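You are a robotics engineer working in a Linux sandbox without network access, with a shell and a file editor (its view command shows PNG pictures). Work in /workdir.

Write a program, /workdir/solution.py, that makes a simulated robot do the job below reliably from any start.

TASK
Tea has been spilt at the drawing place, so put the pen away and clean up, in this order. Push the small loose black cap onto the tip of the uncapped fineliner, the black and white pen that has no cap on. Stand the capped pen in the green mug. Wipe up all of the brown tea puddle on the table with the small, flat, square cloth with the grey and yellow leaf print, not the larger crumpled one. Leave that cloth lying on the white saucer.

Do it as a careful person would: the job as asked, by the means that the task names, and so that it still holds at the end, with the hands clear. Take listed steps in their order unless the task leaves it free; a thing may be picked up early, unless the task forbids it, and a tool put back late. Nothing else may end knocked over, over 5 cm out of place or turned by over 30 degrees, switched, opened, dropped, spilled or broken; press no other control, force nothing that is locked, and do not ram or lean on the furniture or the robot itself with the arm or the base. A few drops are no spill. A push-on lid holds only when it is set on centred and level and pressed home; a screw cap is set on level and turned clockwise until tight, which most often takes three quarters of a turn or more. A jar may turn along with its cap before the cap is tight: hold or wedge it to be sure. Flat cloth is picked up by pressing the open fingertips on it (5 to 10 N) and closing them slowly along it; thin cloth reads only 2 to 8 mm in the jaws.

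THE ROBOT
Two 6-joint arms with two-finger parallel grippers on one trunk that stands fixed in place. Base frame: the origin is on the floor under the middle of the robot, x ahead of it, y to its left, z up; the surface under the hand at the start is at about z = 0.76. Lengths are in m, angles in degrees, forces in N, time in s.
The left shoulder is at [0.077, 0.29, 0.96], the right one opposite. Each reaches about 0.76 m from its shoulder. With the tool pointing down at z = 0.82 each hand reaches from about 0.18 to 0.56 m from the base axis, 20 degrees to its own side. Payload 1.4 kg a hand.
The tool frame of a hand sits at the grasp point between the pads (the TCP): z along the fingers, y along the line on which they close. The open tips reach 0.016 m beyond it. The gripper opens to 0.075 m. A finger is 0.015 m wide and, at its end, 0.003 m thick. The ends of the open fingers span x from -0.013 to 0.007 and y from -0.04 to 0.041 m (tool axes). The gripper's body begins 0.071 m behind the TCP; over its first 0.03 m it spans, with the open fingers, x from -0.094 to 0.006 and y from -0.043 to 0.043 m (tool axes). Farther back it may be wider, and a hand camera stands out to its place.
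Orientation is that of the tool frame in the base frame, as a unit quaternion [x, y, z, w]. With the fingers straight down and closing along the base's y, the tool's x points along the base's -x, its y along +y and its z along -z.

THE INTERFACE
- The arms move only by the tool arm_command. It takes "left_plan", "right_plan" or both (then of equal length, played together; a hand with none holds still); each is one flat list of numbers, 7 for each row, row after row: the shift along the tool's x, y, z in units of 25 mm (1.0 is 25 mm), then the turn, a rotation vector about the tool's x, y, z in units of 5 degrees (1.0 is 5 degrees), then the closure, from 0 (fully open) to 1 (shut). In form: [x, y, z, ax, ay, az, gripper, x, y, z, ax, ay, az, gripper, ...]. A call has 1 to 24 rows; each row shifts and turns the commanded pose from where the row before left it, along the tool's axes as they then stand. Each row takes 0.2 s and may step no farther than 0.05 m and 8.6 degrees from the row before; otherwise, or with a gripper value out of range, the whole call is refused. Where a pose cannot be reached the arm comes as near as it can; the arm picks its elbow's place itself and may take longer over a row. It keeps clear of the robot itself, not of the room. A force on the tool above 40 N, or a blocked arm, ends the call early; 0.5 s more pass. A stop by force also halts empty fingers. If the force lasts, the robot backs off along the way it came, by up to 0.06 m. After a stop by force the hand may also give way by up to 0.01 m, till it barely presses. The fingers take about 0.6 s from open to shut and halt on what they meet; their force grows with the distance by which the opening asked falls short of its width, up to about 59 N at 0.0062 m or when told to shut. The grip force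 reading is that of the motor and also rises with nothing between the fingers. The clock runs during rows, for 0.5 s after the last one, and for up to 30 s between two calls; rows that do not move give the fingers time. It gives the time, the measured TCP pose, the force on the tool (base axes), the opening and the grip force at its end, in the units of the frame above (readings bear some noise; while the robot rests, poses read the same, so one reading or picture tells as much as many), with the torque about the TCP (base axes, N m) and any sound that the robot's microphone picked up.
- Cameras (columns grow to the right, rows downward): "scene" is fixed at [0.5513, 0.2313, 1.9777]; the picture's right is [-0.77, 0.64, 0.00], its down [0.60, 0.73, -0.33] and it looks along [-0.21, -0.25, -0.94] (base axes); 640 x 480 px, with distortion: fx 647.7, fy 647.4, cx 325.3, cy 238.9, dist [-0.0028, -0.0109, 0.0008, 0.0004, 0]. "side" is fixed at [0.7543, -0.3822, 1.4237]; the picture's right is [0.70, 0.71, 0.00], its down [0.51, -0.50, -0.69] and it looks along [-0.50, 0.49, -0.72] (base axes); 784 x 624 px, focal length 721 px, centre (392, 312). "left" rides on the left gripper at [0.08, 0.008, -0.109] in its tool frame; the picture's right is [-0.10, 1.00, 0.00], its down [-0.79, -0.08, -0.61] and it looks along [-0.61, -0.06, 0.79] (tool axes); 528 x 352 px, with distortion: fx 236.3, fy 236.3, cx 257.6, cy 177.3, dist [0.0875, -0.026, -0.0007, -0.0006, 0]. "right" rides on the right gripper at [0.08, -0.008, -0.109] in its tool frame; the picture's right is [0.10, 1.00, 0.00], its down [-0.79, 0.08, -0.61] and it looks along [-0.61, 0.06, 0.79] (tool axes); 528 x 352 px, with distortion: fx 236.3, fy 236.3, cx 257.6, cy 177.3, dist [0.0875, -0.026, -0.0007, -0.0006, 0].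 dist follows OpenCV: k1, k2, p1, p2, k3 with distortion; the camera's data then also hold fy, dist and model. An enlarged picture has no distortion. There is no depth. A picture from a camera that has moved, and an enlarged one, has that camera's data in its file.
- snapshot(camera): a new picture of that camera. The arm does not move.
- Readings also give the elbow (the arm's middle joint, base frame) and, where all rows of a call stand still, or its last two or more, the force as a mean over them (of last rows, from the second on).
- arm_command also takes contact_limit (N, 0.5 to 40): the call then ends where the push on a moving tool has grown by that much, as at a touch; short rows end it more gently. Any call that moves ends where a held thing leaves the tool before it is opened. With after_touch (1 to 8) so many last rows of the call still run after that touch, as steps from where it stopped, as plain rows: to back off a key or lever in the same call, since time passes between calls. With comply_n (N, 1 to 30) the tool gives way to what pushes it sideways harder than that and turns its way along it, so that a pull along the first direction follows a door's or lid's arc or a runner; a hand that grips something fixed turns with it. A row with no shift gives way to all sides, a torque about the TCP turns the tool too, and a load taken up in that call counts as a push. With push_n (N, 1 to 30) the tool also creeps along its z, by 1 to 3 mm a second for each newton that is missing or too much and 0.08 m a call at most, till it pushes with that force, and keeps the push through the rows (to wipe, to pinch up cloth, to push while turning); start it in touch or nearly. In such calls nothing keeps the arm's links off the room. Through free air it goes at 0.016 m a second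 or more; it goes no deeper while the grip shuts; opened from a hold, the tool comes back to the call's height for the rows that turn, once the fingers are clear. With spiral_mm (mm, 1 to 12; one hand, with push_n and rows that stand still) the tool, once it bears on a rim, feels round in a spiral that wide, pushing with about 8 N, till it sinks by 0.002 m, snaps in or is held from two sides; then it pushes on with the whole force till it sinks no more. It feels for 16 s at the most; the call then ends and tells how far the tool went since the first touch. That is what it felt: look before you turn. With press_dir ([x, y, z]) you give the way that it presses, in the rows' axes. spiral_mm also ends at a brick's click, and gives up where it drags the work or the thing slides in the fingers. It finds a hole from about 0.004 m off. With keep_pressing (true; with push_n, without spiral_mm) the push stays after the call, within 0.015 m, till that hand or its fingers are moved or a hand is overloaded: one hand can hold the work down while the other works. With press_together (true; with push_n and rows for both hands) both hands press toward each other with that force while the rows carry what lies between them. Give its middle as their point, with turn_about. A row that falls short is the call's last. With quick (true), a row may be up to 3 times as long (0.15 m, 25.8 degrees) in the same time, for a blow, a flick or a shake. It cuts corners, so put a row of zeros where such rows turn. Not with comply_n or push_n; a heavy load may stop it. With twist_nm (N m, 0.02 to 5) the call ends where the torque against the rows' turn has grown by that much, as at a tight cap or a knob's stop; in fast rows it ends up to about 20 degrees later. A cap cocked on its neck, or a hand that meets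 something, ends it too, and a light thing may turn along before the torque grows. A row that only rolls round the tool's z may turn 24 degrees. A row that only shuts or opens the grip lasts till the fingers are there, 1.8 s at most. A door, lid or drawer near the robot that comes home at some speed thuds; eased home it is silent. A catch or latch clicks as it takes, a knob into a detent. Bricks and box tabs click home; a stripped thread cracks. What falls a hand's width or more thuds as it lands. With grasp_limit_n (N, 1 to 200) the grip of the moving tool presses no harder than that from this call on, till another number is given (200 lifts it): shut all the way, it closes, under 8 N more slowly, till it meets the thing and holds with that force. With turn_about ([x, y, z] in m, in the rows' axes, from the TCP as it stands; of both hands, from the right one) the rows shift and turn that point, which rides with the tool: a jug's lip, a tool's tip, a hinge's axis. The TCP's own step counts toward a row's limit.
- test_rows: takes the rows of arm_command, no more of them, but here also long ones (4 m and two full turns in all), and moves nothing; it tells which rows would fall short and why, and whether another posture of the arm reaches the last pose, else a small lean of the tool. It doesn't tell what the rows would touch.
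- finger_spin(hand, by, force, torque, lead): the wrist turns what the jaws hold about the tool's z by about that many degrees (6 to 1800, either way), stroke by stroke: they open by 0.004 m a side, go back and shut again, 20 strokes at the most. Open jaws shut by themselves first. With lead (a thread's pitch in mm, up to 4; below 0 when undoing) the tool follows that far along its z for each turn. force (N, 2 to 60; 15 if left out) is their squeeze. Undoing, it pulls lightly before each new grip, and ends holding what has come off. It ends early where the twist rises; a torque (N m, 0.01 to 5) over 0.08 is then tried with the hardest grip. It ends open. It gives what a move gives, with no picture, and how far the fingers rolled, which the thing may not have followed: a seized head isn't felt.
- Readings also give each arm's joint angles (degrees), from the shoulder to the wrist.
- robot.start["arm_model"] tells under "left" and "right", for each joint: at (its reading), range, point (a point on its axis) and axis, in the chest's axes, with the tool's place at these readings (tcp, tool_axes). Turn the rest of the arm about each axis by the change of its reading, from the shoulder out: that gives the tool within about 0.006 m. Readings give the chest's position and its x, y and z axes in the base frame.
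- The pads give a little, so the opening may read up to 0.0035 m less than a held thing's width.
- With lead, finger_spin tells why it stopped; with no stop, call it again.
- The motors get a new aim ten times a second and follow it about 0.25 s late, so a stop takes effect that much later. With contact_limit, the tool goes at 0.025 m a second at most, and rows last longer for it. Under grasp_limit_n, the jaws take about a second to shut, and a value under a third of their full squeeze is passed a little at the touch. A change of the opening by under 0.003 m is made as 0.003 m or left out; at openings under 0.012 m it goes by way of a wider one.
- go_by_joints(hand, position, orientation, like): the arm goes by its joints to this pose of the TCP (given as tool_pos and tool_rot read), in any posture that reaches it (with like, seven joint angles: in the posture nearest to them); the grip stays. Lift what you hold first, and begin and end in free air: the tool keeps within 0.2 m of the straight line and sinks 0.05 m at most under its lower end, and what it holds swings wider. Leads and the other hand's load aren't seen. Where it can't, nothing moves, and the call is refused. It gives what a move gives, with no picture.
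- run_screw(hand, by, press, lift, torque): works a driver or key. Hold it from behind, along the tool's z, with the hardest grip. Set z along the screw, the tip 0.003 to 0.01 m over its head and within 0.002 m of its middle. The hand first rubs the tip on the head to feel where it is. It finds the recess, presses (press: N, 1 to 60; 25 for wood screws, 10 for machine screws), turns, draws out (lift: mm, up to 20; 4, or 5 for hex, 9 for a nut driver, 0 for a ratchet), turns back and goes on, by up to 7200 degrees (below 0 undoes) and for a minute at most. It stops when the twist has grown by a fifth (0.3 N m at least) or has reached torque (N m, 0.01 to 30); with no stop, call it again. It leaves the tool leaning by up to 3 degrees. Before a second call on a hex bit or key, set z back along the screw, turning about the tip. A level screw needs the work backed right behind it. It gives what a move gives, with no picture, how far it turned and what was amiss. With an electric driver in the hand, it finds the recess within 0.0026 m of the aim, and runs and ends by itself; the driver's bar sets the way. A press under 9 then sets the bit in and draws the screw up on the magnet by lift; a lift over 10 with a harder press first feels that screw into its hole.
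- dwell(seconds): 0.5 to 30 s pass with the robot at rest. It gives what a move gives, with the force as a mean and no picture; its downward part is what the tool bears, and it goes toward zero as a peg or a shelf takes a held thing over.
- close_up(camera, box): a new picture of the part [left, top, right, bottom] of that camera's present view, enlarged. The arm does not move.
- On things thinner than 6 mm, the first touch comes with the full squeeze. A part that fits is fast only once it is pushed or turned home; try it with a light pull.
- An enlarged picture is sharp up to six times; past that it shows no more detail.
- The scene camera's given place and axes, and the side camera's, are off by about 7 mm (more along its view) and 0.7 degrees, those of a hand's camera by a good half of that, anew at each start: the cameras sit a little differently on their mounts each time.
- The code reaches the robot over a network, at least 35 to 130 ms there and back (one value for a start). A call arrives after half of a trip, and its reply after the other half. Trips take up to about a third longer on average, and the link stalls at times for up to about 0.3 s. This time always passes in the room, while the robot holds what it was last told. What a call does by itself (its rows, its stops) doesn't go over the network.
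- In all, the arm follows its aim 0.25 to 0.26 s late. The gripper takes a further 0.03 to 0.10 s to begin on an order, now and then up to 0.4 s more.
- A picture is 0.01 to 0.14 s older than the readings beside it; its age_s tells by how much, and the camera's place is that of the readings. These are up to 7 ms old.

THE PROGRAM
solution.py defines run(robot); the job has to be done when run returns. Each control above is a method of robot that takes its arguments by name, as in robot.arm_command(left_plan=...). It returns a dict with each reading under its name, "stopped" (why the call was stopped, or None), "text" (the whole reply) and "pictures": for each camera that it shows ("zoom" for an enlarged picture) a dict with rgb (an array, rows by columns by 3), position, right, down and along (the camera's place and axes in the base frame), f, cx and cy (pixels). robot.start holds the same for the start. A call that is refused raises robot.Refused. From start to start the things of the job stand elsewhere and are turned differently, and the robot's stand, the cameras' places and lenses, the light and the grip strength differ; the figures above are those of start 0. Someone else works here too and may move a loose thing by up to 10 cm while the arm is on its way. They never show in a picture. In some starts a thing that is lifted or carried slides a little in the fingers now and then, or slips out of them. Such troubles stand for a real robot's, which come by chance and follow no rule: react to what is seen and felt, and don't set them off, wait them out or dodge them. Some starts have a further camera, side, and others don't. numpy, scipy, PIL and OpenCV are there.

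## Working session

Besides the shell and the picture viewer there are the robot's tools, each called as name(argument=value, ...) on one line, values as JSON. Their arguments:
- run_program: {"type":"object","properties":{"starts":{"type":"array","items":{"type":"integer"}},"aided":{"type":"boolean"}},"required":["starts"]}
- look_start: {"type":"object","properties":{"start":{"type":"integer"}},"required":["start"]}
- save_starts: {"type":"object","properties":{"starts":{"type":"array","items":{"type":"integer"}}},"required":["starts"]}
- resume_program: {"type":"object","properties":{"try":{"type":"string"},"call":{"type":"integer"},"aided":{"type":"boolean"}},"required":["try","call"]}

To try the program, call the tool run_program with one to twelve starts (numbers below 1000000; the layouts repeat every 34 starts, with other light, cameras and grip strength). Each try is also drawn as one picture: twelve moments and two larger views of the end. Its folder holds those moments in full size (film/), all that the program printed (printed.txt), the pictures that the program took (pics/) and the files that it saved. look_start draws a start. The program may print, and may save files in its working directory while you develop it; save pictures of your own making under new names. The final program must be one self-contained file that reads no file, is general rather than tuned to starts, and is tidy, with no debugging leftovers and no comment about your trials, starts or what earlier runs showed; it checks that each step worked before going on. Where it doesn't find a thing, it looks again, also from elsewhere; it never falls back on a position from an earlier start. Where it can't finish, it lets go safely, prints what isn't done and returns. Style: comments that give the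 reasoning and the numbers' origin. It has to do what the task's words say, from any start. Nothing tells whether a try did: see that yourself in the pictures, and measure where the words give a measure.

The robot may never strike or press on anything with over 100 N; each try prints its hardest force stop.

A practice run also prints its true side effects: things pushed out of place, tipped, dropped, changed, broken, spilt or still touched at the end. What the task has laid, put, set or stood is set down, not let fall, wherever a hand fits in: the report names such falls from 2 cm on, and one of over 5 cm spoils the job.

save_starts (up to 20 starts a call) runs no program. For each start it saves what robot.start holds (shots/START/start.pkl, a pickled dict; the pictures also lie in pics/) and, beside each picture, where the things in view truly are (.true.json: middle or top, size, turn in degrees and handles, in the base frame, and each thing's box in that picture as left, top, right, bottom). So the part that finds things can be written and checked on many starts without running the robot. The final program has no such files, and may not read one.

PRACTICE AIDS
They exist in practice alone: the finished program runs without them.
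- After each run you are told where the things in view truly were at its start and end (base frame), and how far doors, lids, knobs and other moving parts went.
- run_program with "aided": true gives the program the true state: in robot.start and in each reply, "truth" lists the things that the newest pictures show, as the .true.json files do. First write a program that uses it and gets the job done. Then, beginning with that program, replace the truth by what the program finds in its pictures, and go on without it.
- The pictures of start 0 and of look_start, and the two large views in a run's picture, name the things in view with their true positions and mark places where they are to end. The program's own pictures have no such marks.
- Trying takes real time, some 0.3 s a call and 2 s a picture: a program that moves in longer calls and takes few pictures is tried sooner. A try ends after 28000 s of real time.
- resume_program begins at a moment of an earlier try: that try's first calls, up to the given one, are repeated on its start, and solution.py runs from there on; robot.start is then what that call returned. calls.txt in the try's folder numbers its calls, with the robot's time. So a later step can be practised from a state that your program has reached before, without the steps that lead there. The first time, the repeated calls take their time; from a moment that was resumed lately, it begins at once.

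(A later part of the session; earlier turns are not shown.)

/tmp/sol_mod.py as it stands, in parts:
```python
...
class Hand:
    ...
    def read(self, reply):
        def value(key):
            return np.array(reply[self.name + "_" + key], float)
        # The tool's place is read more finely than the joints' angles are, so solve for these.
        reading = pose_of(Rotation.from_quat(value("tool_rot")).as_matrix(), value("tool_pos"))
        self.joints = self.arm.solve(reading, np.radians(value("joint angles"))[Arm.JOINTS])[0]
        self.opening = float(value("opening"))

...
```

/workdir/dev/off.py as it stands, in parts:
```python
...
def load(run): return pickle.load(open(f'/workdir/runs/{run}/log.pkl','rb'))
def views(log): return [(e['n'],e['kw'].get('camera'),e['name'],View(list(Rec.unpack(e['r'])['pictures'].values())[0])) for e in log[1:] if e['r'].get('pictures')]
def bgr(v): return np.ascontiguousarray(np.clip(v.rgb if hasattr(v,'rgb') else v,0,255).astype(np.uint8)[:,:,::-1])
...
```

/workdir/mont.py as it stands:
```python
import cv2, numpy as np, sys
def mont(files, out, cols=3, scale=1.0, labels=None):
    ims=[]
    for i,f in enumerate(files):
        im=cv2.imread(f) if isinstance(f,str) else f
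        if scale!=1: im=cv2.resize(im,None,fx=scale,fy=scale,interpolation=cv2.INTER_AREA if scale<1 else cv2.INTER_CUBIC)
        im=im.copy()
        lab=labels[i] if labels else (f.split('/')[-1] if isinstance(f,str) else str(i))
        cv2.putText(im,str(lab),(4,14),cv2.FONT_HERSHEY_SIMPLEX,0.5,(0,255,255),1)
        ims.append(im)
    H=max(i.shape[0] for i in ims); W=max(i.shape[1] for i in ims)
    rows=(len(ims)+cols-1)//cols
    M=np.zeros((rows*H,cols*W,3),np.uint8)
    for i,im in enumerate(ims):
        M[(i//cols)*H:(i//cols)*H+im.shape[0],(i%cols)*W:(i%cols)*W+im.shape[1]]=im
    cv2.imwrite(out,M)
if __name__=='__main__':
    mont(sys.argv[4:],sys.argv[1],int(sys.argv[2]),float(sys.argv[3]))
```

```bash
cd /workdir && cat src/b_map.py src/g_eyes.py; cat dev/j.py dev/inj.py dev/plan.py dev/build.py dev/ed.py
```

```text
class TableMap:
    """The wood grain as the scene camera saw it.  Its frame is the one that all work is done in."""

    def __init__(self, view):
        self.plan = plan = Plan(view, MAP_AREA)
        self.grain = plan.grain()
        near = plan.wood & (np.linalg.norm(plan.points - MIDDLE, axis=2) < 0.15)
        lighter, redder = (blur(channel, 2) - np.median(channel[near]) for channel in (plan.light, plan.redness))
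        bare = morph(plan.wood, cv2.MORPH_CLOSE, 25)                            # the pen and its cap will be gone
        bare &= ~morph(lighter > 0.45, cv2.MORPH_OPEN, 15)                      # things of paler wood
        bare &= ~morph((lighter < 0) & (redder < -0.3 * plan.redness), cv2.MORPH_OPEN, 25)      # the floor
        self.bare = cv2.distanceTransform(bare.astype(np.uint8), cv2.DIST_L2, 3) * self.plan.step

    def bare_under(self, points):
        """How far the wood is bare all round the spots under these points."""
        return map_coordinates(self.bare, np.moveaxis(self.plan.index(points)[None], -1, 0), order=1)[0]

    def bare_behind(self, points, camera):
        """How far round the points a camera sees nothing but bare wood behind them."""
        rays = points - camera
        farther = (TABLE_Z - camera[..., 2:]) / np.minimum(rays[..., 2:], -1e-3)
        return self.bare_under(camera + rays * farther) / np.maximum(farther[..., 0], 1)

    def shows_wood(self, view, points):
        """The share of the points that have bare wood behind them in the view: nothing can be there."""
        smooth = copy.copy(view)
        smooth.rgb = blur(view.rgb.astype(np.float32), 1.0)

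        def redness(points):
            colours, seen = (values[0] for values in smooth.sample(points[None]))
            return np.log((colours[:, 0] + 8) / (colours[:, 1] + 8)) * (seen & (colours[:, 0] > 50))
        wood = redness(self.plan.points[::8, ::8][self.bare[::8, ::8] > 0.02])
        usual = np.percentile(wood[wood > 0], 70) if np.any(wood > 0) else np.inf
        return np.mean(redness(points) > max(0.75 * usual, 0.22))      # lamplit white stays below 0.22

    def locate(self, view):
        """Correct the view's pose until its grain lies on the map's.  False if it will not."""
        given = view.pose
        pivot = given[:3, 3] + 0.135 * given[:3, 2]         # a hand's error turns about its fingers
        spread = np.array([0.012] * 3 + [0.06] * 3)         # how far off the given pose may be

        def pose(change):
            rotation = turn(change[3:])
            return pose_of(rotation @ given[:3, :3], pivot + change[:3] + rotation @ (given[:3, 3] - pivot))

        def misses(change):
            camera = pose(change)
            world = rays @ camera[:3, :3].T
            return camera[:2, 3] + world[:, :2] * ((TABLE_Z - camera[2, 3]) / world[:, 2:]) - spots

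        def residuals(change, chosen=slice(None)):
            weighted = np.einsum("nij,nj->ni", weights[chosen], misses(change)[chosen])
            return np.append(weighted / 0.0003, change / spread)

        change = np.zeros(6)
        for search, half, stride in ((40, 22, 16), (10, 16, 14), (4, 14, 12)):      # in mm
            view.pose = pose(change)
            rays, spots, weights = self.matches(view, search, half, stride)
            if len(rays) < 12:
                view.pose = given
                return False
            chosen = slice(None)
            if not change.any():
                change, chosen = self.consensus(misses, spread)
            change = least_squares(residuals, change, args=(chosen,), loss="cauchy", f_scale=2).x
        agreeing = np.linalg.norm(misses(change), axis=1) < 0.0015
        DEBUG['locate'] = (int(agreeing.sum()), len(agreeing))
        found = bool(agreeing.sum() >= 25 + 0.2 * len(agreeing))      # a fifth agree by chance
        view.pose = pose(change) if found else given
        return found

    def matches(self, view, search, half, stride):
        """For patches of the view: their ray, their place on the map, and how sharp that is."""
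        plan = Plan(view, MAP_AREA)
        grain = plan.grain()
        filled = cv2.blur(plan.wood.astype(np.float32), (2 * half + 1, 2 * half + 1))
        padded = np.pad(self.grain, search)
        rays, spots, weights = [], [], []
        for i, j in itertools.product(*(range(half, n - half, stride) for n in grain.shape)):
            if filled[i, j] < 0.7:
                continue
            window = padded[i - half:i + half + 2 * search + 1, j - half:j + half + 2 * search + 1]
            fit = cv2.matchTemplate(window, grain[i - half:i + half + 1, j - half:j + half + 1],
                                    cv2.TM_CCORR_NORMED)
            peak, (a, b) = best_place(fit)
            if peak < 0.4 or min(a, b) == 0 or max(a, b) == 2 * search:
                continue
            # The peak's curvature: grain fixes a patch well across its streaks, poorly along them.
            near = fit[a - 1:a + 2, b - 1:b + 2].astype(float)
            mixed = (near[0, 2] + near[2, 0] - near[0, 0] - near[2, 2]) / 4
            curvature = np.array([[2 * peak - near[0, 1] - near[2, 1], mixed],
                                  [mixed, 2 * peak - near[1, 0] - near[1, 2]]])
            if np.linalg.eigvalsh(curvature)[0] < 1e-3:
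                continue
            slope = np.array([near[2, 1] - near[0, 1], near[1, 2] - near[1, 0]]) / 2
            offset = np.array([a, b]) - search + np.clip(np.linalg.solve(curvature, slope), -1, 1)
            rays.append((plan.points[i, j] - view.position) @ view.axes)
            spots.append(plan.xy(i, j) + offset * plan.step)
            weights.append(np.linalg.cholesky(curvature / (1.05 - peak)).T)
        return np.array(rays), np.array(spots), np.array(weights)

    @staticmethod
    def consensus(misses, spread):
        """Of the pose changes that three matches suggest, the one that most matches agree with."""
        start = misses(np.zeros(6))
        slopes = np.stack([(misses(1e-4 * step) - start) / 1e-4 for step in np.eye(6)], axis=-1)
        prior = np.diag((0.002 / spread) ** 2)
        best = (-1, None, None)
        for _ in range(500):
            three = RANDOM.choice(len(start), 3, replace=False)
            rows = slopes[three].reshape(6, 6)
            change = -np.linalg.solve(rows.T @ rows + prior, rows.T @ start[three].ravel())
            agreeing = np.linalg.norm(start + slopes @ change, axis=1) < 0.004
            if agreeing.sum() > best[0]:
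                best = (agreeing.sum(), change, agreeing)
        return best[1:]


# ---------------------------------------------------------------------------------- cameras

def own_gripper(view):
    """The dark grey part of a hand camera's picture that hangs together with its lower edge."""
    smooth = blur(view.rgb.astype(np.float32), 1.5)
    dark = (smooth.max(axis=2) < 85) & (np.ptp(smooth, axis=2) < 22)
    dark[int(0.8 * len(dark)):] = True
    labels = cv2.connectedComponents(morph(dark, cv2.MORPH_OPEN, 3).astype(np.uint8))[1]
    return morph(labels == labels[-1, labels.shape[1] // 2], cv2.MORPH_DILATE, 7)


def camera_shift(view, opening):
    """How far a hand's camera sits from its given place: the shift that lays the fingers' outlines
    on edges of the picture.  The view's pose is that in the tool's frame."""
    parts = (np.arange(9)[:, None, None] + 0.5) / 9
    points, normals = [], []
    for side in (-1, 1):
        corners = (FINGER_OUTLINE + [0.0, opening / 2, 0.0]) * [1, side, 1]
        points.append((corners[:-1] + parts * np.diff(corners, axis=0)).reshape(-1, 3))
        along = unit(np.diff(view.project(corners), axis=0)) * side
        normals.append(np.tile(along[:, ::-1] * [1, -1], (len(parts), 1)))
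    points, normals = np.vstack(points), np.vstack(normals)
    red = blur(np.log(view.rgb[..., 0].astype(np.float32) + 15), 0.9)
    slopes = np.gradient(red)[::-1]
    best = np.zeros(3)
    for step, count in ((0.0012, 10), (0.0004, 3), (0.00013, 3)):
        shifts = best + step * np.array(list(itertools.product(range(-count, count + 1), repeat=3)))
        pixels = np.moveaxis(view.project(points - shifts[:, None]), -1, 0)[::-1]
        slope = np.stack([map_coordinates(s, pixels, order=1) for s in slopes], axis=-1)
        fit = np.sum(slope * normals, axis=-1) / np.sqrt(np.sum(slope ** 2, axis=-1) + 0.15 ** 2)
        best = shifts[np.argmax(fit.mean(axis=1))]
    return best


class Eyes:
    """Takes pictures and gives them with their camera's true pose on the map."""

    def __init__(self, rig):
        self.rig, self.robot = rig, rig.robot
        self.first = {name: View(picture) for name, picture in self.robot.start["pictures"].items()}
        self.map = None
        self.shifts = {hand: [] for hand in rig.hands}
        self.first_postures = {hand: hand.joints for hand in rig.hands}
        for hand in rig.hands:
            self.calibrate(hand, self.first[hand.name])

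    def calibrate(self, hand, view):
        view.pose = hand.given_mount
        self.shifts[hand].append(camera_shift(view, hand.opening))
        hand.mount = shifted(hand.given_mount, np.median(self.shifts[hand], axis=0))
        view.pose = hand.pose @ hand.mount

    def camera(self, name):
        """A camera as it stands now, to work out where things will show in it."""
        view = copy.copy(self.first[name])
        for hand in self.rig.hands:
            if hand.name == name:
                view.pose = hand.pose @ hand.mount
        return view

    def whole(self, name):
        view = View(self.robot.snapshot(camera=name)["pictures"][name])
        view.pose = self.camera(name).pose
        return view

    def enlarged(self, name, middle, times):
        """The part of a camera's picture round the pixel `middle`."""
        camera = self.camera(name)
        half = camera.size / times / 2
        middle = np.clip(middle, half, camera.size - half)
        box = [int(round(edge)) for edge in np.append(middle - half, middle + half)]
        view = View(self.robot.close_up(camera=name, box=box)["pictures"]["zoom"])
        view.pose = camera.pose
        return view

    def close(self, name, point, reach):
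        """An enlarged picture that shows what lies within `reach` of the point."""
        camera = self.camera(name)
        times = np.clip(camera.size[1] * camera.pixel_size(point) / (2 * reach), 1.05, 6)
        return self.enlarged(name, camera.project(point), times)

    def survey(self, area=WORK_AREA, detail=0.0009):
        """One large scene picture of the area, put together from enlarged ones."""
        whole = self.whole("scene")
        corners = [on_table((x, y), z) for x in area[:2] for y in area[2:] for z in (0.0, MUG_HEIGHT)]
        times = np.clip(whole.pixel_size(np.mean(corners, axis=0)) / detail, 1.05, 6)
        pixels = whole.project(corners)
        low, high = np.maximum(pixels.min(axis=0), 0), np.minimum(pixels.max(axis=0), whole.size)
        outline = cv2.convexHull(pixels.astype(np.float32))
        large = copy.copy(whole)
        large.dist, large.focal, large.centre = np.zeros(5), whole.focal * times, (whole.centre - low) * times
        columns, rows = np.meshgrid(*(np.arange(n) for n in ((high - low) * times).astype(int)))
        rays = np.dstack([(np.dstack([columns, rows]) - large.centre) / large.focal, np.ones(rows.shape)])
        points = apply(whole.pose, rays)
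        coarse, _ = whole.sample(points)
        large.rgb = coarse.copy()
        tile = whole.size / times
        counts = np.ceil((high - low) / (tile - 4)).astype(int)
        for place in itertools.product(*map(range, counts)):
            middle = low + (np.array(place) + 0.5) * (high - low) / counts
            if cv2.pointPolygonTest(outline, tuple(middle), True) > -0.2 * tile[1]:
                fine, seen = self.enlarged("scene", middle, times).sample(points)
                gain = np.median((coarse[seen] + 1) / (fine[seen] + 1), axis=0)     # exposure varies
                large.rgb[seen] = fine[seen] * gain
        return large

    def draw_map(self, view):
        self.map = TableMap(view)
        for hand, joints in self.first_postures.items():
            self.learn(hand, joints, copy.copy(self.first[hand.name]))

    def learn(self, hand, joints, view):
        """From its camera's view in that posture, the hand learns where it truly was."""
        view.hidden = own_gripper(view)
        view.located = self.map.locate(view)
        DEBUG['located'](hand, view)
        if view.located:
            hand.misreading.learn(joints, view.pose @ np.linalg.inv(hand.mount))

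    def look(self, hand):
        view = self.whole(hand.name)
        if hand.opening > 0.07 and len(self.shifts[hand]) < 3:
            self.calibrate(hand, view)
        self.learn(hand, hand.joints, view)
        return view
# dev: hooks for the whole job
def mm(x): return (np.asarray(x)*1000).round(1)
_job_run=run
def _T(name):
    r=DEBUG['rec']
    for t in r.truth:
        if t['name']==name and 'centre' in t and t['centre'][1]<0.3: return t
def _crop(v,items,centre,reach,size=300):
    c=v.project(centre); r=reach/v.pixel_size(centre); k=size/(2*r)
    M=np.array([[k,0,size/2-k*c[0]],[0,k,size/2-k*c[1]]]); im=cv2.warpAffine(np.ascontiguousarray(np.clip(v.rgb,0,255).astype(np.uint8)[:,:,::-1]),M,(size,size),flags=cv2.INTER_CUBIC)
    for o,rod in items:
        for pts,_ in o.parts(rod.front[None],rod.axis[None],v.position):
            for p in v.project(pts[0])@M[:,:2].T+M[:,2]: cv2.circle(im,tuple(np.round(p*4).astype(int).tolist()),4,(0,255,0),-1,cv2.LINE_AA,2)
    return im
DEBUG['crops']=[]
def _pick(job,hand,name,rod,seen,contrast,view):
    fine('pick',name,'loc',view.located,DEBUG.get('locate'),'moved',mm(seen.middle-rod.middle)[:2],'%.1fdeg'%np.degrees(angle_between(seen.axis,rod.axis)),'c %.2f'%contrast)
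    DEBUG['crops'].append(('%d %s %.2f'%(DEBUG['rec'].n,name,contrast),_crop(view,[(OUTLINES[name],seen)],rod.middle,0.025+rod.length/2)))
def _meet(job,hand,outline,seen,contrast,views):
    d=(seen.front-hand.rod.front)@hand.pose[:3,:3]
    DEBUG['m0']=DEBUG.get('m0','')+' | %s %s %.1f c%.2f'%(hand.holds,mm(d),np.degrees(angle_between(seen.axis,hand.rod.axis)),contrast)
    if hand is job.right and contrast>=SEEN: return
    fine(DEBUG.pop('m0'))
    for v in views: DEBUG['crops'].append(('%d %.2f'%(DEBUG['rec'].n,contrast),_crop(v,[(outline,seen),(CAP_FRONT,job.right.rod)],job.right.rod.at(-0.015),0.045)))
def _wet(job,wet,puddle):
    fine('tea left',len(wet),'of',len(puddle)); DEBUG.setdefault('teas',[]).append(len(wet)); drying,was,plans=DEBUG['tea']
    a=cv2.cvtColor(np.clip(128+drying*500,0,255).astype(np.uint8),cv2.COLOR_GRAY2BGR)
    if len(wet): a[tuple(np.round(plans[0].index(wet)).astype(int).T)+(2,)]=255
    DEBUG['crops'].append(('%d tea %d'%(DEBUG['rec'].n,len(wet)),cv2.resize(a,(300,300))))
    DEBUG['crops'].append(('%d after'%DEBUG['rec'].n,_crop(plans[1].view,[],puddle.mean(0),0.085)))
def fine(*a):
    r=DEBUG['rec']; DEBUG.setdefault('fine',[]).append(' '.join(map(str,('[%d %.0fs]'%(r.n,r.time),)+a)))
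def _tip(c,tag):
    fine(tag,mm(c.tip),'%.1fdeg'%np.degrees(angle_between(c.left.rod.axis,-c.right.rod.axis)),c.rig.heard)
def _bare(name,b):
    if b>0: fine('bare',name,'%.2f'%b)
def _cloth(job,hand,tag):
    r=DEBUG['rec'].last
    fine(tag,hand.name,'tip',mm(apply(hand.pose,FINGERTIP)),'open',mm(hand.opening),'F',r[hand.name+'_force'])
DEBUG['trace']=lambda e:isinstance(e,Trouble) or print(traceback.format_exc())
DEBUG.update(located=lambda h,v:(v.located or fine('NOT located',h.name,DEBUG.get('locate')),DEBUG.setdefault('locs',[]).append(DEBUG.get('locate'))),bare=_bare,wet=_wet,fine_=fine,pick=_pick,meet=_meet,tip=_tip,cloth=_cloth,say=lambda *a:(note(*a),fine(*a)))
def experiment(robot):
    try: _job_run(robot)
    finally: pickle.dump(DEBUG['crops'],open('crops.pkl','wb')); note('tea',DEBUG.get('teas'),'cpu %.0f'%time.process_time()); fine(DEBUG.get('locs')); open('fine.txt','w').write('\n'.join(DEBUG.get('fine',[]))+'\n')
# dev: drop what a hand holds behind the program's back.  PLAN: start -> (thing, k-th arm_command while held)
import re
PLAN=eval(open('/workdir/dev/plan.txt').read())
_play=Rig.play
def _inj_play(rig,paths,*a,**kw):
    st=DEBUG.setdefault('inj',dict(count={},done=set()))
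    me=np.append(rig.robot.start['left_tool_pos'],rig.robot.start['right_tool_pos'])
    todo=next((v for k,v in PLAN.items() if np.abs(me-k).max()<0.002),())
    for h in rig.hands:
        if h.holds:
            k=st['count'][h.holds]=st['count'].get(h.holds,0)+1
            if (h.holds,k) in todo:
                note('INJECT drop',h.holds,mm(h.rod.middle)); fine('INJECT drop',h.holds)
                rig.robot.arm_command(**{h.name+'_plan':[0,0,0,0,0,0,0.55]*3}); rig.robot.arm_command(**{h.name+'_plan':[0,0,0,0,0,0,1]*3})
    return _play(rig,paths,*a,**kw)
Rig.play=_inj_play
import sys,pickle,numpy as np
P=eval(sys.argv[1]); out={}
for k,v in P.items():
    s=pickle.load(open(f'/workdir/shots/{k}/start.pkl','rb')); out[tuple(map(float,[*s['left_tool_pos'],*s['right_tool_pos']]))]=v
assert len(out)==len(P); open('/workdir/dev/plan.txt','w').write(repr(out))
import glob,sys
def source(extra=()):
    s=''.join(open(f).read() for f in sorted(glob.glob('/workdir/src/*.py')))
    return s+'\nDEBUG={}\n'+''.join('\n'+open('/workdir/dev/'+e).read() for e in extra)
if __name__=='__main__':
    open('/workdir/solution.py','w').write(source(sys.argv[1:] or ['j.py','rec.py']))
def sub(f,a,b,n=1):
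    f='/workdir/'+f; s=open(f).read(); assert s.count(a)>=1,(f,a); open(f,'w').write(s.replace(a,b) if n==0 else s.replace(a,b,n))
def between(f,a,b,new):
    """replace from marker a up to (not including) marker b"""
    f='/workdir/'+f; s=open(f).read(); i=s.index(a); j=s.index(b,i+1) if b else len(s); open(f,'w').write(s[:i]+new+s[j:])
```

```bash
cd /workdir && cat dev/t27.py dev/off.py dev/rec.py dev/t23.py; cp -r src bak/src_024b
```

```text
exec(open('/workdir/dev/off.py').read())
import re
ims=[];lab=[]
for run in sorted(r for r in os.listdir('runs') if r[:3] in sys.argv[1:]):
    m=re.search(r'\[(\d+) \d+s\] mug',open(f'runs/{run}/fine.txt').read())
    if not m: continue
    log=load(run); k=next(e['n'] for e in log[int(m[1]):] if e['name']=='snapshot' and e['kw']['camera']!='scene'); cam=log[k]['kw']['camera']
    rec=Rec(None,log,10**6); rig=Rig(rec); eyes=Eyes(rig); h=getattr(rig,cam)
    v=View(Rec.unpack(log[k]['r'])['pictures'][cam]); v.pose=h.mount
    cross=run[-3:] in('207','233'); a=np.array([np.cos(0.14),0,-np.sin(0.14)]) if cross else np.array([np.sin(0.29),0,np.cos(0.29)])
    rod=Rod(np.array([0,0,0.011])+a*(0.117 if not cross else 0.12),a,CAPPED_LENGTH)
    seen=swung(rod,v,np.eye(4)); print(run[-3:],'same' if seen is rod else '%.1f'%np.degrees(np.arctan2(seen.axis[0],seen.axis[2])-np.arctan2(a[0],a[2])),end='; ')
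    im=bgr(v)[:200,190:330]; im=cv2.resize(im,None,fx=1.4,fy=1.4)
    for pts,_ in PEN_FOOT.parts(seen.front[None],seen.axis[None],v.position):
        for p in (v.project(pts[0])[::2]-[190,0]+0.5)*1.4-0.5: cv2.circle(im,tuple(np.round(p*4).astype(int).tolist()),2,(0,255,0),-1,cv2.LINE_AA,2)
    ims.append(im); lab.append(run[-3:])
mont(ims,'v/a.png',8,labels=lab)
import sys,pickle,os,glob,json,time
sys.path.insert(0,'/workdir/dev'); sys.path.insert(0,'/workdir')
import build, numpy as np, cv2
from mont import mont
import types
src=build.source(['rec.py']); open('/tmp/sol_mod.py','w').write(src)
exec(compile(src,'/tmp/sol_mod.py','exec'),globals())
DEBUG['located']=lambda *a:None
def load(run): return pickle.load(open(f'/workdir/runs/{run}/log.pkl','rb'))
def views(log): return [(e['n'],e['kw'].get('camera'),e['name'],View(list(Rec.unpack(e['r'])['pictures'].values())[0])) for e in log[1:] if e['r'].get('pictures')]
def bgr(v): return np.ascontiguousarray(np.clip(v.rgb if hasattr(v,'rgb') else v,0,255).astype(np.uint8)[:,:,::-1])
def joint_log(log,name):
    """commanded and read joints per arm_command"""
    rec=Rec(None,log,0); h=Hand(types.SimpleNamespace(robot=rec),name); C=h.arm.pose(h.joints); out=[]
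    for e in log[1:]:
        if e['name']=='arm_command':
            for r in np.reshape(e['kw'].get(name+'_plan',[]),(-1,7)): C=C@pose_of(turn(np.radians(r[3:6]*5)),r[:3]*0.025)
            h.read(e['r']); out.append((e['n'],len(e['kw'].get(name+'_plan',[]))//7,h.arm.solve(C,h.joints)[0],h.joints.copy(),e))
    return out,h
def mm(x): return (np.asarray(x)*1000).round(1)
def survey_of(run):
    """first survey of a run, by replay"""
    f=f'/tmp/survey_{run}.pkl'
    if os.path.exists(f):
        d=pickle.load(open(f,'rb')); v=View.__new__(View); v.__dict__.update(d); return v
    log=load(run); V=views(log); first=[x for x in V if x[1]=='scene' and x[2]=='snapshot'][0][0]
    rec=Rec(None,log,10**6); rec.n=first-1
    e=Eyes.__new__(Eyes); e.rig=types.SimpleNamespace(hands=[]); e.robot=rec; e.first={'scene':View(rec.start['pictures']['scene'])}
    v=e.survey(); pickle.dump(v.__dict__,open(f,'wb')); return v
def overlay(v,items,centre,reach,size=300):
    """crop of view round a point with outlines [(Outline,Rod)]"""
    c=v.project(centre); r=reach/v.pixel_size(centre); k=size/(2*r)
    M=np.array([[k,0,size/2-k*c[0]],[0,k,size/2-k*c[1]]]); im=cv2.warpAffine(bgr(v),M,(size,size),flags=cv2.INTER_CUBIC)
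    for o,rod in items:
        for pts,_ in o.parts(rod.front[None],rod.axis[None],v.position):
            for p in v.project(pts[0])@M[:,:2].T+M[:,2]: cv2.circle(im,tuple(np.round(p*4).astype(int).tolist()),4,(0,255,0),-1,cv2.LINE_AA,2)
    return im
def walk(run,upto=10**6):
    """go through a log as the program would: n -> (view with corrected pose, {hand: pose}, truth)"""
    log=load(run); rec=Rec(None,log,10**6); rig=Rig(rec); eyes=Eyes(rig); eyes.map=TableMap(survey_of(run)); out={}
    while rec.n+1<min(len(log),upto+1):
        e=log[rec.n+1]; v=None
        if e['name']=='snapshot' and e['kw']['camera'] in('left','right'): v=eyes.look(getattr(rig,e['kw']['camera']))
        elif e['name']=='snapshot': v=eyes.whole(e['kw']['camera'])
        elif e['name']=='close_up': v=View(rec.close_up()['pictures']['zoom']); v.pose=eyes.camera(e['kw']['camera']).pose
        else:
            r=getattr(rec,e['name'])()
            if 'left_tool_pos' in r: [h.read(r) for h in rig.hands]
        if v is not None: out[rec.n]=(v,{h.name:h.pose for h in rig.hands},list(rec.truth[:40]))
    return out,rig,eyes
def tr(truth,name): return next(t for t in truth if t['name']==name and 'centre' in t and t['centre'][1]<0.33)

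def surveys(run):
    """all surveys of a run, by replay: [(n, view)]"""
    f=f'/tmp/surveys_{run}.pkl'
    if not os.path.exists(f):
        log=load(run); out=[]
        for k,e in enumerate(log[:-2]):
            if e['name']=='snapshot' and e['kw']['camera']=='scene' and log[k+1]['name']=='close_up' and log[k+2]['name']=='close_up':
                rec=Rec(None,log,10**6); rec.n=k-1
                y=Eyes.__new__(Eyes); y.rig=types.SimpleNamespace(hands=[]); y.robot=rec; y.first={'scene':View(rec.start['pictures']['scene'])}
                try: v=y.survey()
                except AssertionError: continue
                v.rgb=np.clip(v.rgb,0,255).astype(np.uint8); out.append((k,v.__dict__))
        pickle.dump(out,open(f,'wb'))
    res=[]
    for k,d in pickle.load(open(f,'rb')): v=View.__new__(View); v.__dict__.update(d); res.append((k,v))
    return res
import pickle, time, os, traceback
np.set_printoptions(precision=4,suppress=True,linewidth=200)
class Rec:
    """dev: records all replies (pictures as png), can replay a log before going live"""
    Refused=Exception
    def __init__(s,robot,replay=None,upto=0):
        s.r=robot; s.log=[]; s.truth=[]; s.n=0; s.replay=replay; s.upto=upto
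        s.start=s.unpack(replay[0]['r']) if replay else robot.start
        if robot is not None: s.Refused=robot.Refused
        s.keep('start',{},s.start); DEBUG['rec']=s
    def pack(s,r):
        o=dict(r)
        if r.get('pictures'): o['pictures']={k:{**p,'rgb':cv2.imencode('.png',np.ascontiguousarray(p['rgb']),[cv2.IMWRITE_PNG_COMPRESSION,1])[1]} for k,p in r['pictures'].items()}
        return o
    @staticmethod
    def unpack(r):
        o=dict(r)
        if r.get('pictures'): o['pictures']={k:{**p,'rgb':cv2.imdecode(p['rgb'],1)} for k,p in r['pictures'].items()}
        return o
    def keep(s,name,kw,r):
        if r.get('truth'): s.truth=r['truth']+s.truth[:100]
        if 'time' in r: s.time=r['time']; s.last=r
        s.log.append(dict(n=s.n,name=name,kw=kw,r=s.pack(r)))
    def __getattr__(s,name):
        def call(**kw):
            s.n+=1
            if s.replay and s.n<=s.upto:
                e=s.replay[s.n]
                assert e['name']==name,('replay differs',s.n,e['name'],name)
                r=s.unpack(e['r'])
            else: r=getattr(s.r,name)(**kw)
            s.keep(name,kw,r)
            if r.get('stopped'): print('  [%d] stopped:'%s.n,r['stopped'])
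            return r
        return call
    def T(s,name,key='centre'):
        for t in s.truth:
            if t['name']==name and key in t: return t
    def save(s): pickle.dump(s.log,open('log.pkl','wb'))
def note(*a):
    r=DEBUG.get('rec')
    if r and r.replay and r.n<r.upto: return
    print('[%d %.0fs]'%(r.n,r.time) if r else '',*a)
def run(robot):
    rp=globals().get('REPLAY')
    rec=Rec(robot,pickle.load(open('/workdir/runs/%s/log.pkl'%rp[0],'rb')),rp[1]) if rp else Rec(robot)
    try: experiment(rec)
    except Exception: print(traceback.format_exc())
    finally: rec.save()
exec(open('/workdir/dev/off.py').read())
def true_cap(k):
    k=int(k)%34
    for kk in (k,k+204):
        for f in glob.glob(f'/workdir/shots/{kk}/pics/*.true.json'):
            J=json.load(open(f)); J=J if isinstance(J,list) else J.get('things',J)
            for t in J:
                if t['name']=='pen cap' and 'centre' in t and t['centre'][1]<0.2: return np.array(t['centre'])
ims=[];lab=[]
for run in sorted(r for r in os.listdir('runs') if r[:3] in sys.argv[1:]):
    if not os.path.exists(f'runs/{run}/log.pkl'): continue
    v=survey_of(run); DEBUG['caps']=[]; c=find_cap(v); T=true_cap(run.split('start')[1])
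    print(run,None if c is None else (mm(c.middle-T)[:2],c.stands),[(s,'T' if np.linalg.norm(m-T)<0.035 else m[:2].round(2).tolist(),int(r.stands)) for s,m,r,_ in DEBUG['caps'] if s>0.05])
    ims.append(overlay(v,[],T,0.04,170)); lab.append(run[-3:])
mont(ims,'v/a.png',8,labels=lab)
```

```bash
cd /workdir && python3 dev/t27.py 020 023 024
```

```text
101 7.0; 102 4.0; 103 3.0; 104 3.0; 106 5.5; 107 2.5; 108 4.5; 319 2.5; 322 -29.5; 323 2.0; 324 -0.5; 326 3.5; 327 0.5; 329 1.5; 330 2.0; 331 4.5; 332 1.5; 333 0.5; 200 0.5; 202 same; 205 2.5; 206 3.5; 207 same; 232 0.5; 233 same; 
```

View /workdir/v/a.png

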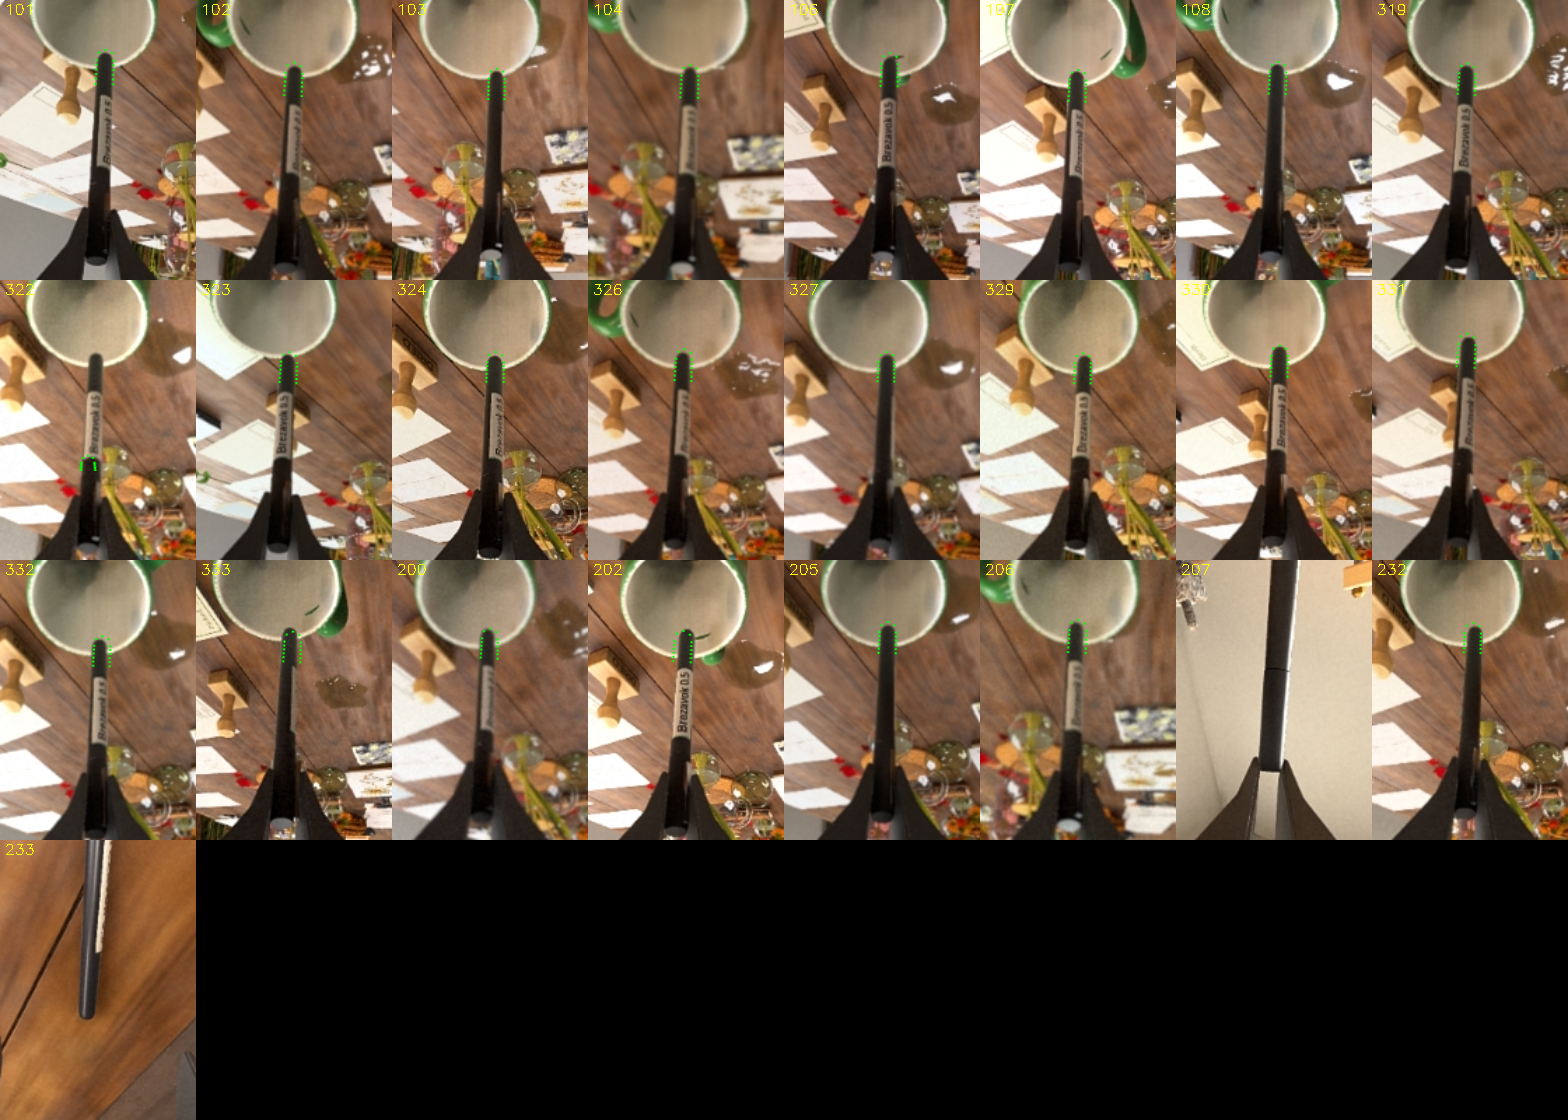

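```bash
cd /workdir && for r in 020_start108 023_start320; do echo == $r; head -22 runs/$r/fine.txt | cut -c1-200; done; echo == 207; grep -v "^\[.*guided" runs/024_start207/fine.txt | cut -c1-200 | head -60
```

```text
== 020_start108
[8 14s] pick pen loc True (177, 248) moved [0.6 0. ] 0.3deg c 0.48
[14 21s] pick pen loc True (189, 230) moved [-0.5 -0.8] 0.3deg c 0.60
[23 37s] pick cap loc True (181, 277) moved [ 0.6 -0.4] 0.0deg c 0.78
[25 40s] pick cap loc True (138, 229) moved [-0.3 -0.1] 0.0deg c 0.77
[34 52s] meeting (array([1.6 , 1.95, 1.11, 2.31, 2.03, 1.18, 3.17, 1.71, 1.43, 2.13, 1.  , 1.32, 1.99, 1.35]), array([1.18, 1.05, 0.92, 1.12, 2.6 , 1.81, 0.97, 2.03, 1.09, 4.55, 2.86, 1.21, 0.95, 1.27
[43 66s]  | cap [ 0.   0.  -2.9] 0.0 c0.80 | cap [0.8 0.2 0.4] 0.0 c0.99 | pen [-3.1 -1.6  2.7] 0.3 c0.85
[43 66s] seen [-38.2  -3.4  -3.4] 28.9deg 
[51 73s]  | cap [ 0.  -0.  -0.2] 0.0 c0.80 | cap [0.7 0.9 0.6] 0.1 c1.00 | pen [ 0.7  1.3 -0.4] 0.2 c0.94
[51 73s] seen [-14.6   4.4   0.9] 28.0deg 
[57 78s]  | cap [ 0.1 -0.  -0.3] 0.0 c0.78 | cap [0.6 0.9 0.9] 0.0 c0.96 | pen [ 0.5 -0.3 -0.1] 0.2 c0.89
[57 78s] seen [-5.2  4.1  0.1] 28.1deg 
[65 84s]  | cap [ 0.1  0.  -0.2] 0.1 c0.76 | cap [0.4 0.9 1.1] 0.1 c0.90 | pen [-0.6 -0.4  0.6] 0.4 c0.90
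[65 84s] seen [-1.3  4.9 -0.3] 27.7deg 
[66 87s] guided [ 2.1  4.1 -1.2] 28.1deg 
[67 90s] guided [ 4.3  3.8 -0.5] 27.9deg 
[69 90s]  | cap [ 0.1  0.  -0.2] 0.1 c0.56 | cap [-1.8  0.5  0.1] 0.3 c0.83 | pen [ 2.9 -0.3 -0.3] 0.1 c0.90
[69 90s] seen [ 1.4  2.8 -1. ] 28.0deg 
[70 92s] guided [ 4.   1.3 -0.4] 27.3deg 
[72 92s]  | cap [ 0.1 -0.1 -0.1] 0.1 c0.44 | cap [ 0.4 -0.2 -0.9] 0.6 c0.44 | cap [-1.7  1.2  0.2] 0.3 c0.77 | pen [-0.3 -0.2  0.3] 0.1 c0.87
[72 92s] seen [ 3.6  1.9 -0.1] 27.9deg 
[73 95s] guided [4.9 1.3 0.3] 19.4deg 
[74 98s] guided [6.8 0.9 0.7] 9.9deg 
== 023_start320
[10 16s] pick pen loc True (330, 402) moved [0.1 0.1] 0.2deg c 0.63
[12 19s] pick pen loc True (257, 320) moved [ 0.1 -0. ] 0.0deg c 0.69
[21 35s] pick cap loc True (237, 292) moved [ 0.2 -0.5] 0.0deg c 0.77
[23 38s] pick cap loc True (179, 234) moved [ 0.1 -0.1] 0.0deg c 0.79
[30 48s] meeting (array([2.02, 2.78, 1.88, 2.13, 2.05, 2.04, 2.36, 1.6 , 1.74, 1.68, 0.97, 1.8 , 1.89, 1.45]), array([1.48, 0.93, 0.78, 1.08, 2.44, 2.06, 0.93, 3.19, 1.37, 5.29, 1.  , 3.4 , 1.12, 0.97
[39 60s]  | cap [-3.7  0.1  0.4] 0.0 c0.33 | cap [-3.9 -0.   0.7] 0.3 c0.35 | cap [0.4 0.4 0.8] 0.1 c0.94 | pen [-2.8 -2.9 -0. ] 0.0 c0.69
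[39 60s] seen [-39.9  -2.   -6.3] 28.9deg 
[48 68s]  | cap [-0.2  0.   0.2] 0.0 c0.35 | cap [-0.6  0.1  1.1] 0.3 c0.37 | cap [ 0.4 -0.2  0.3] 0.0 c0.92 | pen [ 1.2  3.  -0.3] 0.2 c0.60
[48 68s] seen [-14.5   5.    2. ] 28.0deg 
[51 70s]  | cap [-0.1  0.   0.2] 0.1 c0.36 | cap [-0.4  0.   0.7] 0.4 c0.36 | cap [ 0.4 -0.6 -0.1] 0.1 c0.90 | pen [0.7 1.2 0.3] 0.2 c0.55
[51 70s] seen [-5.1  4.8  0.5] 28.4deg 
[58 76s]  | cap [-0.1 -0.1  0.2] 0.1 c0.36 | cap [-0.5 -0.   0.9] 0.4 c0.36 | cap [ 0.3 -1.  -0.6] 0.1 c0.85 | pen [ 1.  -0.2  0.9] 0.3 c0.54
[58 76s] seen [-2.   4.6 -0.9] 28.0deg 
[59 78s] guided [ 2.5  2.5 -0.4] 27.8deg 
[60 81s] guided [6.8 2.8 0.7] 27.0deg 
[62 81s]  | cap [ 0.  -0.1 -0.2] 0.2 c0.17
[62 81s]  | cap [-0.6  0.1  0.9] 0.9 c0.17
[72 103s] While capping the pen, the cap is not seen where the hand should hold it.
[79 110s] While capping the pen, the cap lies out of reach.
[80 114s] While capping the pen, the cap lies out of reach.
[81 117s] While capping the pen, the cap lies out of reach.
[82 121s] While capping the pen, the cap lies out of reach.
== 207
[11 16s] pick pen loc True (314, 400) moved [ 0.4 -0. ] 0.6deg c 0.57
[14 20s] pick pen loc True (219, 305) moved [0. 0.] 0.1deg c 0.61
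[23 36s] pick cap loc True (332, 397) moved [ 0.  -0.4] 0.0deg c 0.46
[25 38s] pick cap loc True (280, 343) moved [-0.   0.3] 0.0deg c 0.51
[32 49s] meeting (array([1.27, 3.06, 2.38, 2.36, 2.67, 2.18, 3.15, 2.3 , 2.07, 3.04, 1.6 , 2.28, 2.01, 2.  ]), array([1.51, 2.79, 0.92, 0.92, 2.54, 1.63, 2.75, 5.36, 1.31, 4.51, 1.21, 6.18, 1.19, 1.41
[36 56s] INJECT drop cap
[39 63s] While capping the pen, the cap slipped out of the right hand.
[52 82s] pick cap loc True (304, 354) moved [-0.2 -0.1] 0.2deg c 0.55
[54 84s] pick cap loc True (236, 298) moved [0.1 0.2] 0.2deg c 0.52
[64 97s] meeting (array([1.48, 2.76, 0.99, 1.79, 2.33, 1.41, 2.28, 2.12, 2.38, 2.66, 1.33, 2.41, 2.05, 1.56]), array([1.77, 2.63, 1.  , 0.67, 2.09, 0.83, 1.49, 6.76, 1.02, 2.56, 1.54, 4.66, 0.92, 0.95
[73 109s]  | cap [-0.2 -0.1 -2.3] 0.0 c0.82 | cap [-0.   0.7  0.5] 0.2 c0.87 | pen [-0.9 -0.3  0.4] 0.3 c0.73
[73 109s] seen [-37.8   1.7   5.7] 28.2deg 
[82 117s]  | cap [ 0.  -0.  -0.3] 0.0 c0.85 | cap [-0.1  0.8  0.8] 0.2 c0.86 | pen [0.1 0.5 1.6] 0.5 c0.67
[82 117s] seen [-13.    6.9  -0.1] 28.3deg 
[89 122s]  | cap [ 0.1 -0.  -0.3] 0.1 c0.84 | cap [-0.4  0.7  1.1] 0.1 c0.86 | pen [-0.2  0.4 -0. ] 0.3 c0.60
[89 122s] seen [-4.3  5.4  1.3] 28.3deg 
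[98 129s]  | cap [ 0.1 -0.  -0.1] 0.0 c0.83 | cap [-0.7  0.7  1.1] 0.2 c0.79 | pen [ 0.3 -1.5  0.7] 0.2 c0.48
[98 129s]  | pen [ 0.1 -1.6  0.8] 0.2 c0.49
[98 129s] seen [-0.6  3.1  0. ] 28.1deg 
[107 136s]  | cap [ 0.  -0.  -0.2] 0.1 c0.82 | cap [-0.7  0.6  1.4] 0.1 c0.80 | pen [ 0.6 -0.1 -0.3] 0.1 c0.50
[107 136s] seen [-1.4  3.8  0.2] 28.2deg 
[111 141s]  | cap [ 0.  -0.  -0.1] 0.2 c0.65 | cap [-3.4  0.8  1.1] 0.1 c0.79 | pen [3.  0.5 0.4] 0.6 c0.45
[111 141s]  | pen [3.2 0.5 0.3] 0.5 c0.46
[111 141s] seen [3.5 1.7 0.1] 27.3deg 
[119 161s] pulse 15 [22.3  2.2 -0.9] 2.0deg snap
[123 170s] mug (array([1.64, 1.  , 2.31, 1.37]), array([2.89, 1.1 , 1.  , 1.  ]), array([1.6675, 0.3491, 2.4211]))
[125 175s] NOT located right (204, 300)
[131 180s] NOT located right (204, 300)
[137 189s] While standing the pen in the mug, the pen is not seen in the mug.
[150 189s] While standing the pen in the mug, the capped pen lies out of reach.
[151 189s] While standing the pen in the mug, the capped pen lies out of reach.
[152 189s] While standing the pen in the mug, the capped pen lies out of reach.
[153 189s] While standing the pen in the mug, the capped pen lies out of reach.
[154 189s] While standing the pen in the mug, the capped pen lies out of reach.
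[154 189s] cloth marks {'left': array([ 1.23,  1.01,  0.96, -1.39]), 'right': array([1.01, 1.43, 1.03, 1.73])}
[163 212s] pressed right tip [473.8 104.3 760.1] open 74.9 F [-0.4, 1.3, 8.5]
[164 220s] shut right tip [474.1 105.2 760.1] open 8.1 F [-2.4, -0.7, 6.4]
[166 224s] lifted right tip [477.  105.5 835.1] open 7.9 F [-6.6, -6.9, -3.6]
[168 228s] wipe (array([1.23, 1.04]), array([1.41, 1.16, 0.97, 0.93, 0.96]), array([ 0.1824, 22.8557, -1.427 ]))
[175 251s] rubbed right tip [471.2 -85.  767.2] open 7.8 F [-0.6, -1.1, 0.7]
[179 257s] tea left 0 of 4155
[179 257s] wipe (array([1.1, 1.1]), array([1.42, 1.05, 0.94, 0.81, 0.88]), array([-0.0704, 27.4984, -4.935 ]))
[188 289s] rubbed right tip [ 457.8 -100.9  766.7] open 7.5 F [-5.8, -5.1, 0.9]
[192 295s] tea left 0 of 4155
[208 310s] cloth off the saucer by 0.0027643009245218826
[208 310s] [(159, 295), (561, 754), (314, 400), (219, 305), (332, 397), (280, 343), (235, 309), (304, 354), (236, 298), (218, 242), (204, 300), (204, 300), (204, 300), (100, 122), (50, 68), (294, 353)
```

```bash
cd /workdir && cat > dev/t30.py <<'E'
exec(open('/workdir/dev/off.py').read())
log=load(sys.argv[1]); lo,hi=map(int,sys.argv[2:4]); ims=[];lab=[]
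for n,c,name,v in views(log):
    if lo<=n<=hi: ims.append(cv2.resize(bgr(v),(480,340))); lab.append(f'{n} {c} {name}')
mont(ims,'v/a.png',3,labels=lab)
for e in log[lo:hi+1]:
    r=e['r']
    if e['name']=='arm_command': print(e['n'],[k for k in e['kw']],len(e['kw'].get('left_plan',e['kw'].get('right_plan')))//7,r['time'],r['right_tool_pos'],r['right_opening'],r['right_force'],r.get('heard'))
E
python3 dev/t30.py 024_start207 110 137
```

```text
112 ['left_plan', 'right_plan'] 8 144.3 [0.4156, -0.1024, 0.8494] 0.0094 [3.2, 1.5, -0.6] None
113 ['left_plan', 'right_plan'] 8 146.5 [0.4153, -0.1024, 0.8491] 0.0094 [0.3, -0.2, 0.9] None
114 ['left_plan', 'right_plan'] 8 148.6 [0.4143, -0.1006, 0.8488] 0.0094 [1.3, -1.1, 1.8] None
115 ['left_plan', 'right_plan'] 8 150.8 [0.4125, -0.0976, 0.8497] 0.0094 [0.5, -0.5, -0.4] None
116 ['left_plan', 'right_plan'] 8 152.9 [0.4123, -0.0967, 0.8502] 0.0094 [0.7, -0.5, -0.3] None
117 ['left_plan', 'right_plan'] 8 155.1 [0.4119, -0.0962, 0.85] 0.0094 [1.0, -1.0, 1.1] None
118 ['left_plan', 'right_plan'] 8 157.3 [0.4124, -0.0956, 0.8507] 0.0094 [1.1, -0.6, 1.1] None
119 ['left_plan', 'right_plan'] 14 160.8 [0.4119, -0.0946, 0.8512] 0.0094 [-2.3, 0.1, -1.0] snap
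120 ['left_plan'] 3 162.2 [0.412, -0.0947, 0.8511] 0.0094 [-1.9, 0.2, 1.4] None
121 ['left_plan'] 5 163.7 [0.4121, -0.0947, 0.8511] 0.0094 [-2.6, -0.1, 1.0] None
122 ['left_plan'] 19 169.2 [0.4123, -0.0949, 0.8511] 0.0094 [-1.9, 0.5, 1.6] None
123 ['left_plan'] 1 170.3 [0.4123, -0.095, 0.8511] 0.0094 [-1.4, 0.8, 1.7] None
124 ['right_plan'] 13 174.6 [0.5425, -0.3147, 1.0016] 0.0087 [-4.2, -0.2, -0.1] None
127 ['right_plan'] 2 175.9 [0.5437, -0.3154, 1.0033] 0.0087 [-0.7, 0.2, -2.1] None
128 ['right_plan'] 2 176.8 [0.5435, -0.3149, 1.0032] 0.0087 [-0.7, -1.0, -2.1] None
129 ['right_plan'] 2 177.8 [0.545, -0.3153, 1.0071] 0.0087 [0.8, -0.2, -2.3] None
130 ['right_plan'] 11 180.5 [0.5442, -0.3041, 0.8943] 0.0087 [1.2, -1.4, 2.9] None
133 ['right_plan'] 3 182.2 [0.5418, -0.3013, 0.8883] 0.0399 [-0.4, 0.2, 1.1] None
134 ['right_plan'] 5 183.7 [0.5053, -0.2676, 0.8954] 0.0399 [4.1, -0.3, -2.7] None
135 ['right_plan'] 17 188.0 [0.2079, -0.5071, 0.9696] 0.0399 [-1.2, 3.8, -0.5] None
136 ['right_plan'] 1 188.9 [0.2074, -0.5078, 0.9692] 0.0749 [-1.6, 3.2, -1.1] None
```

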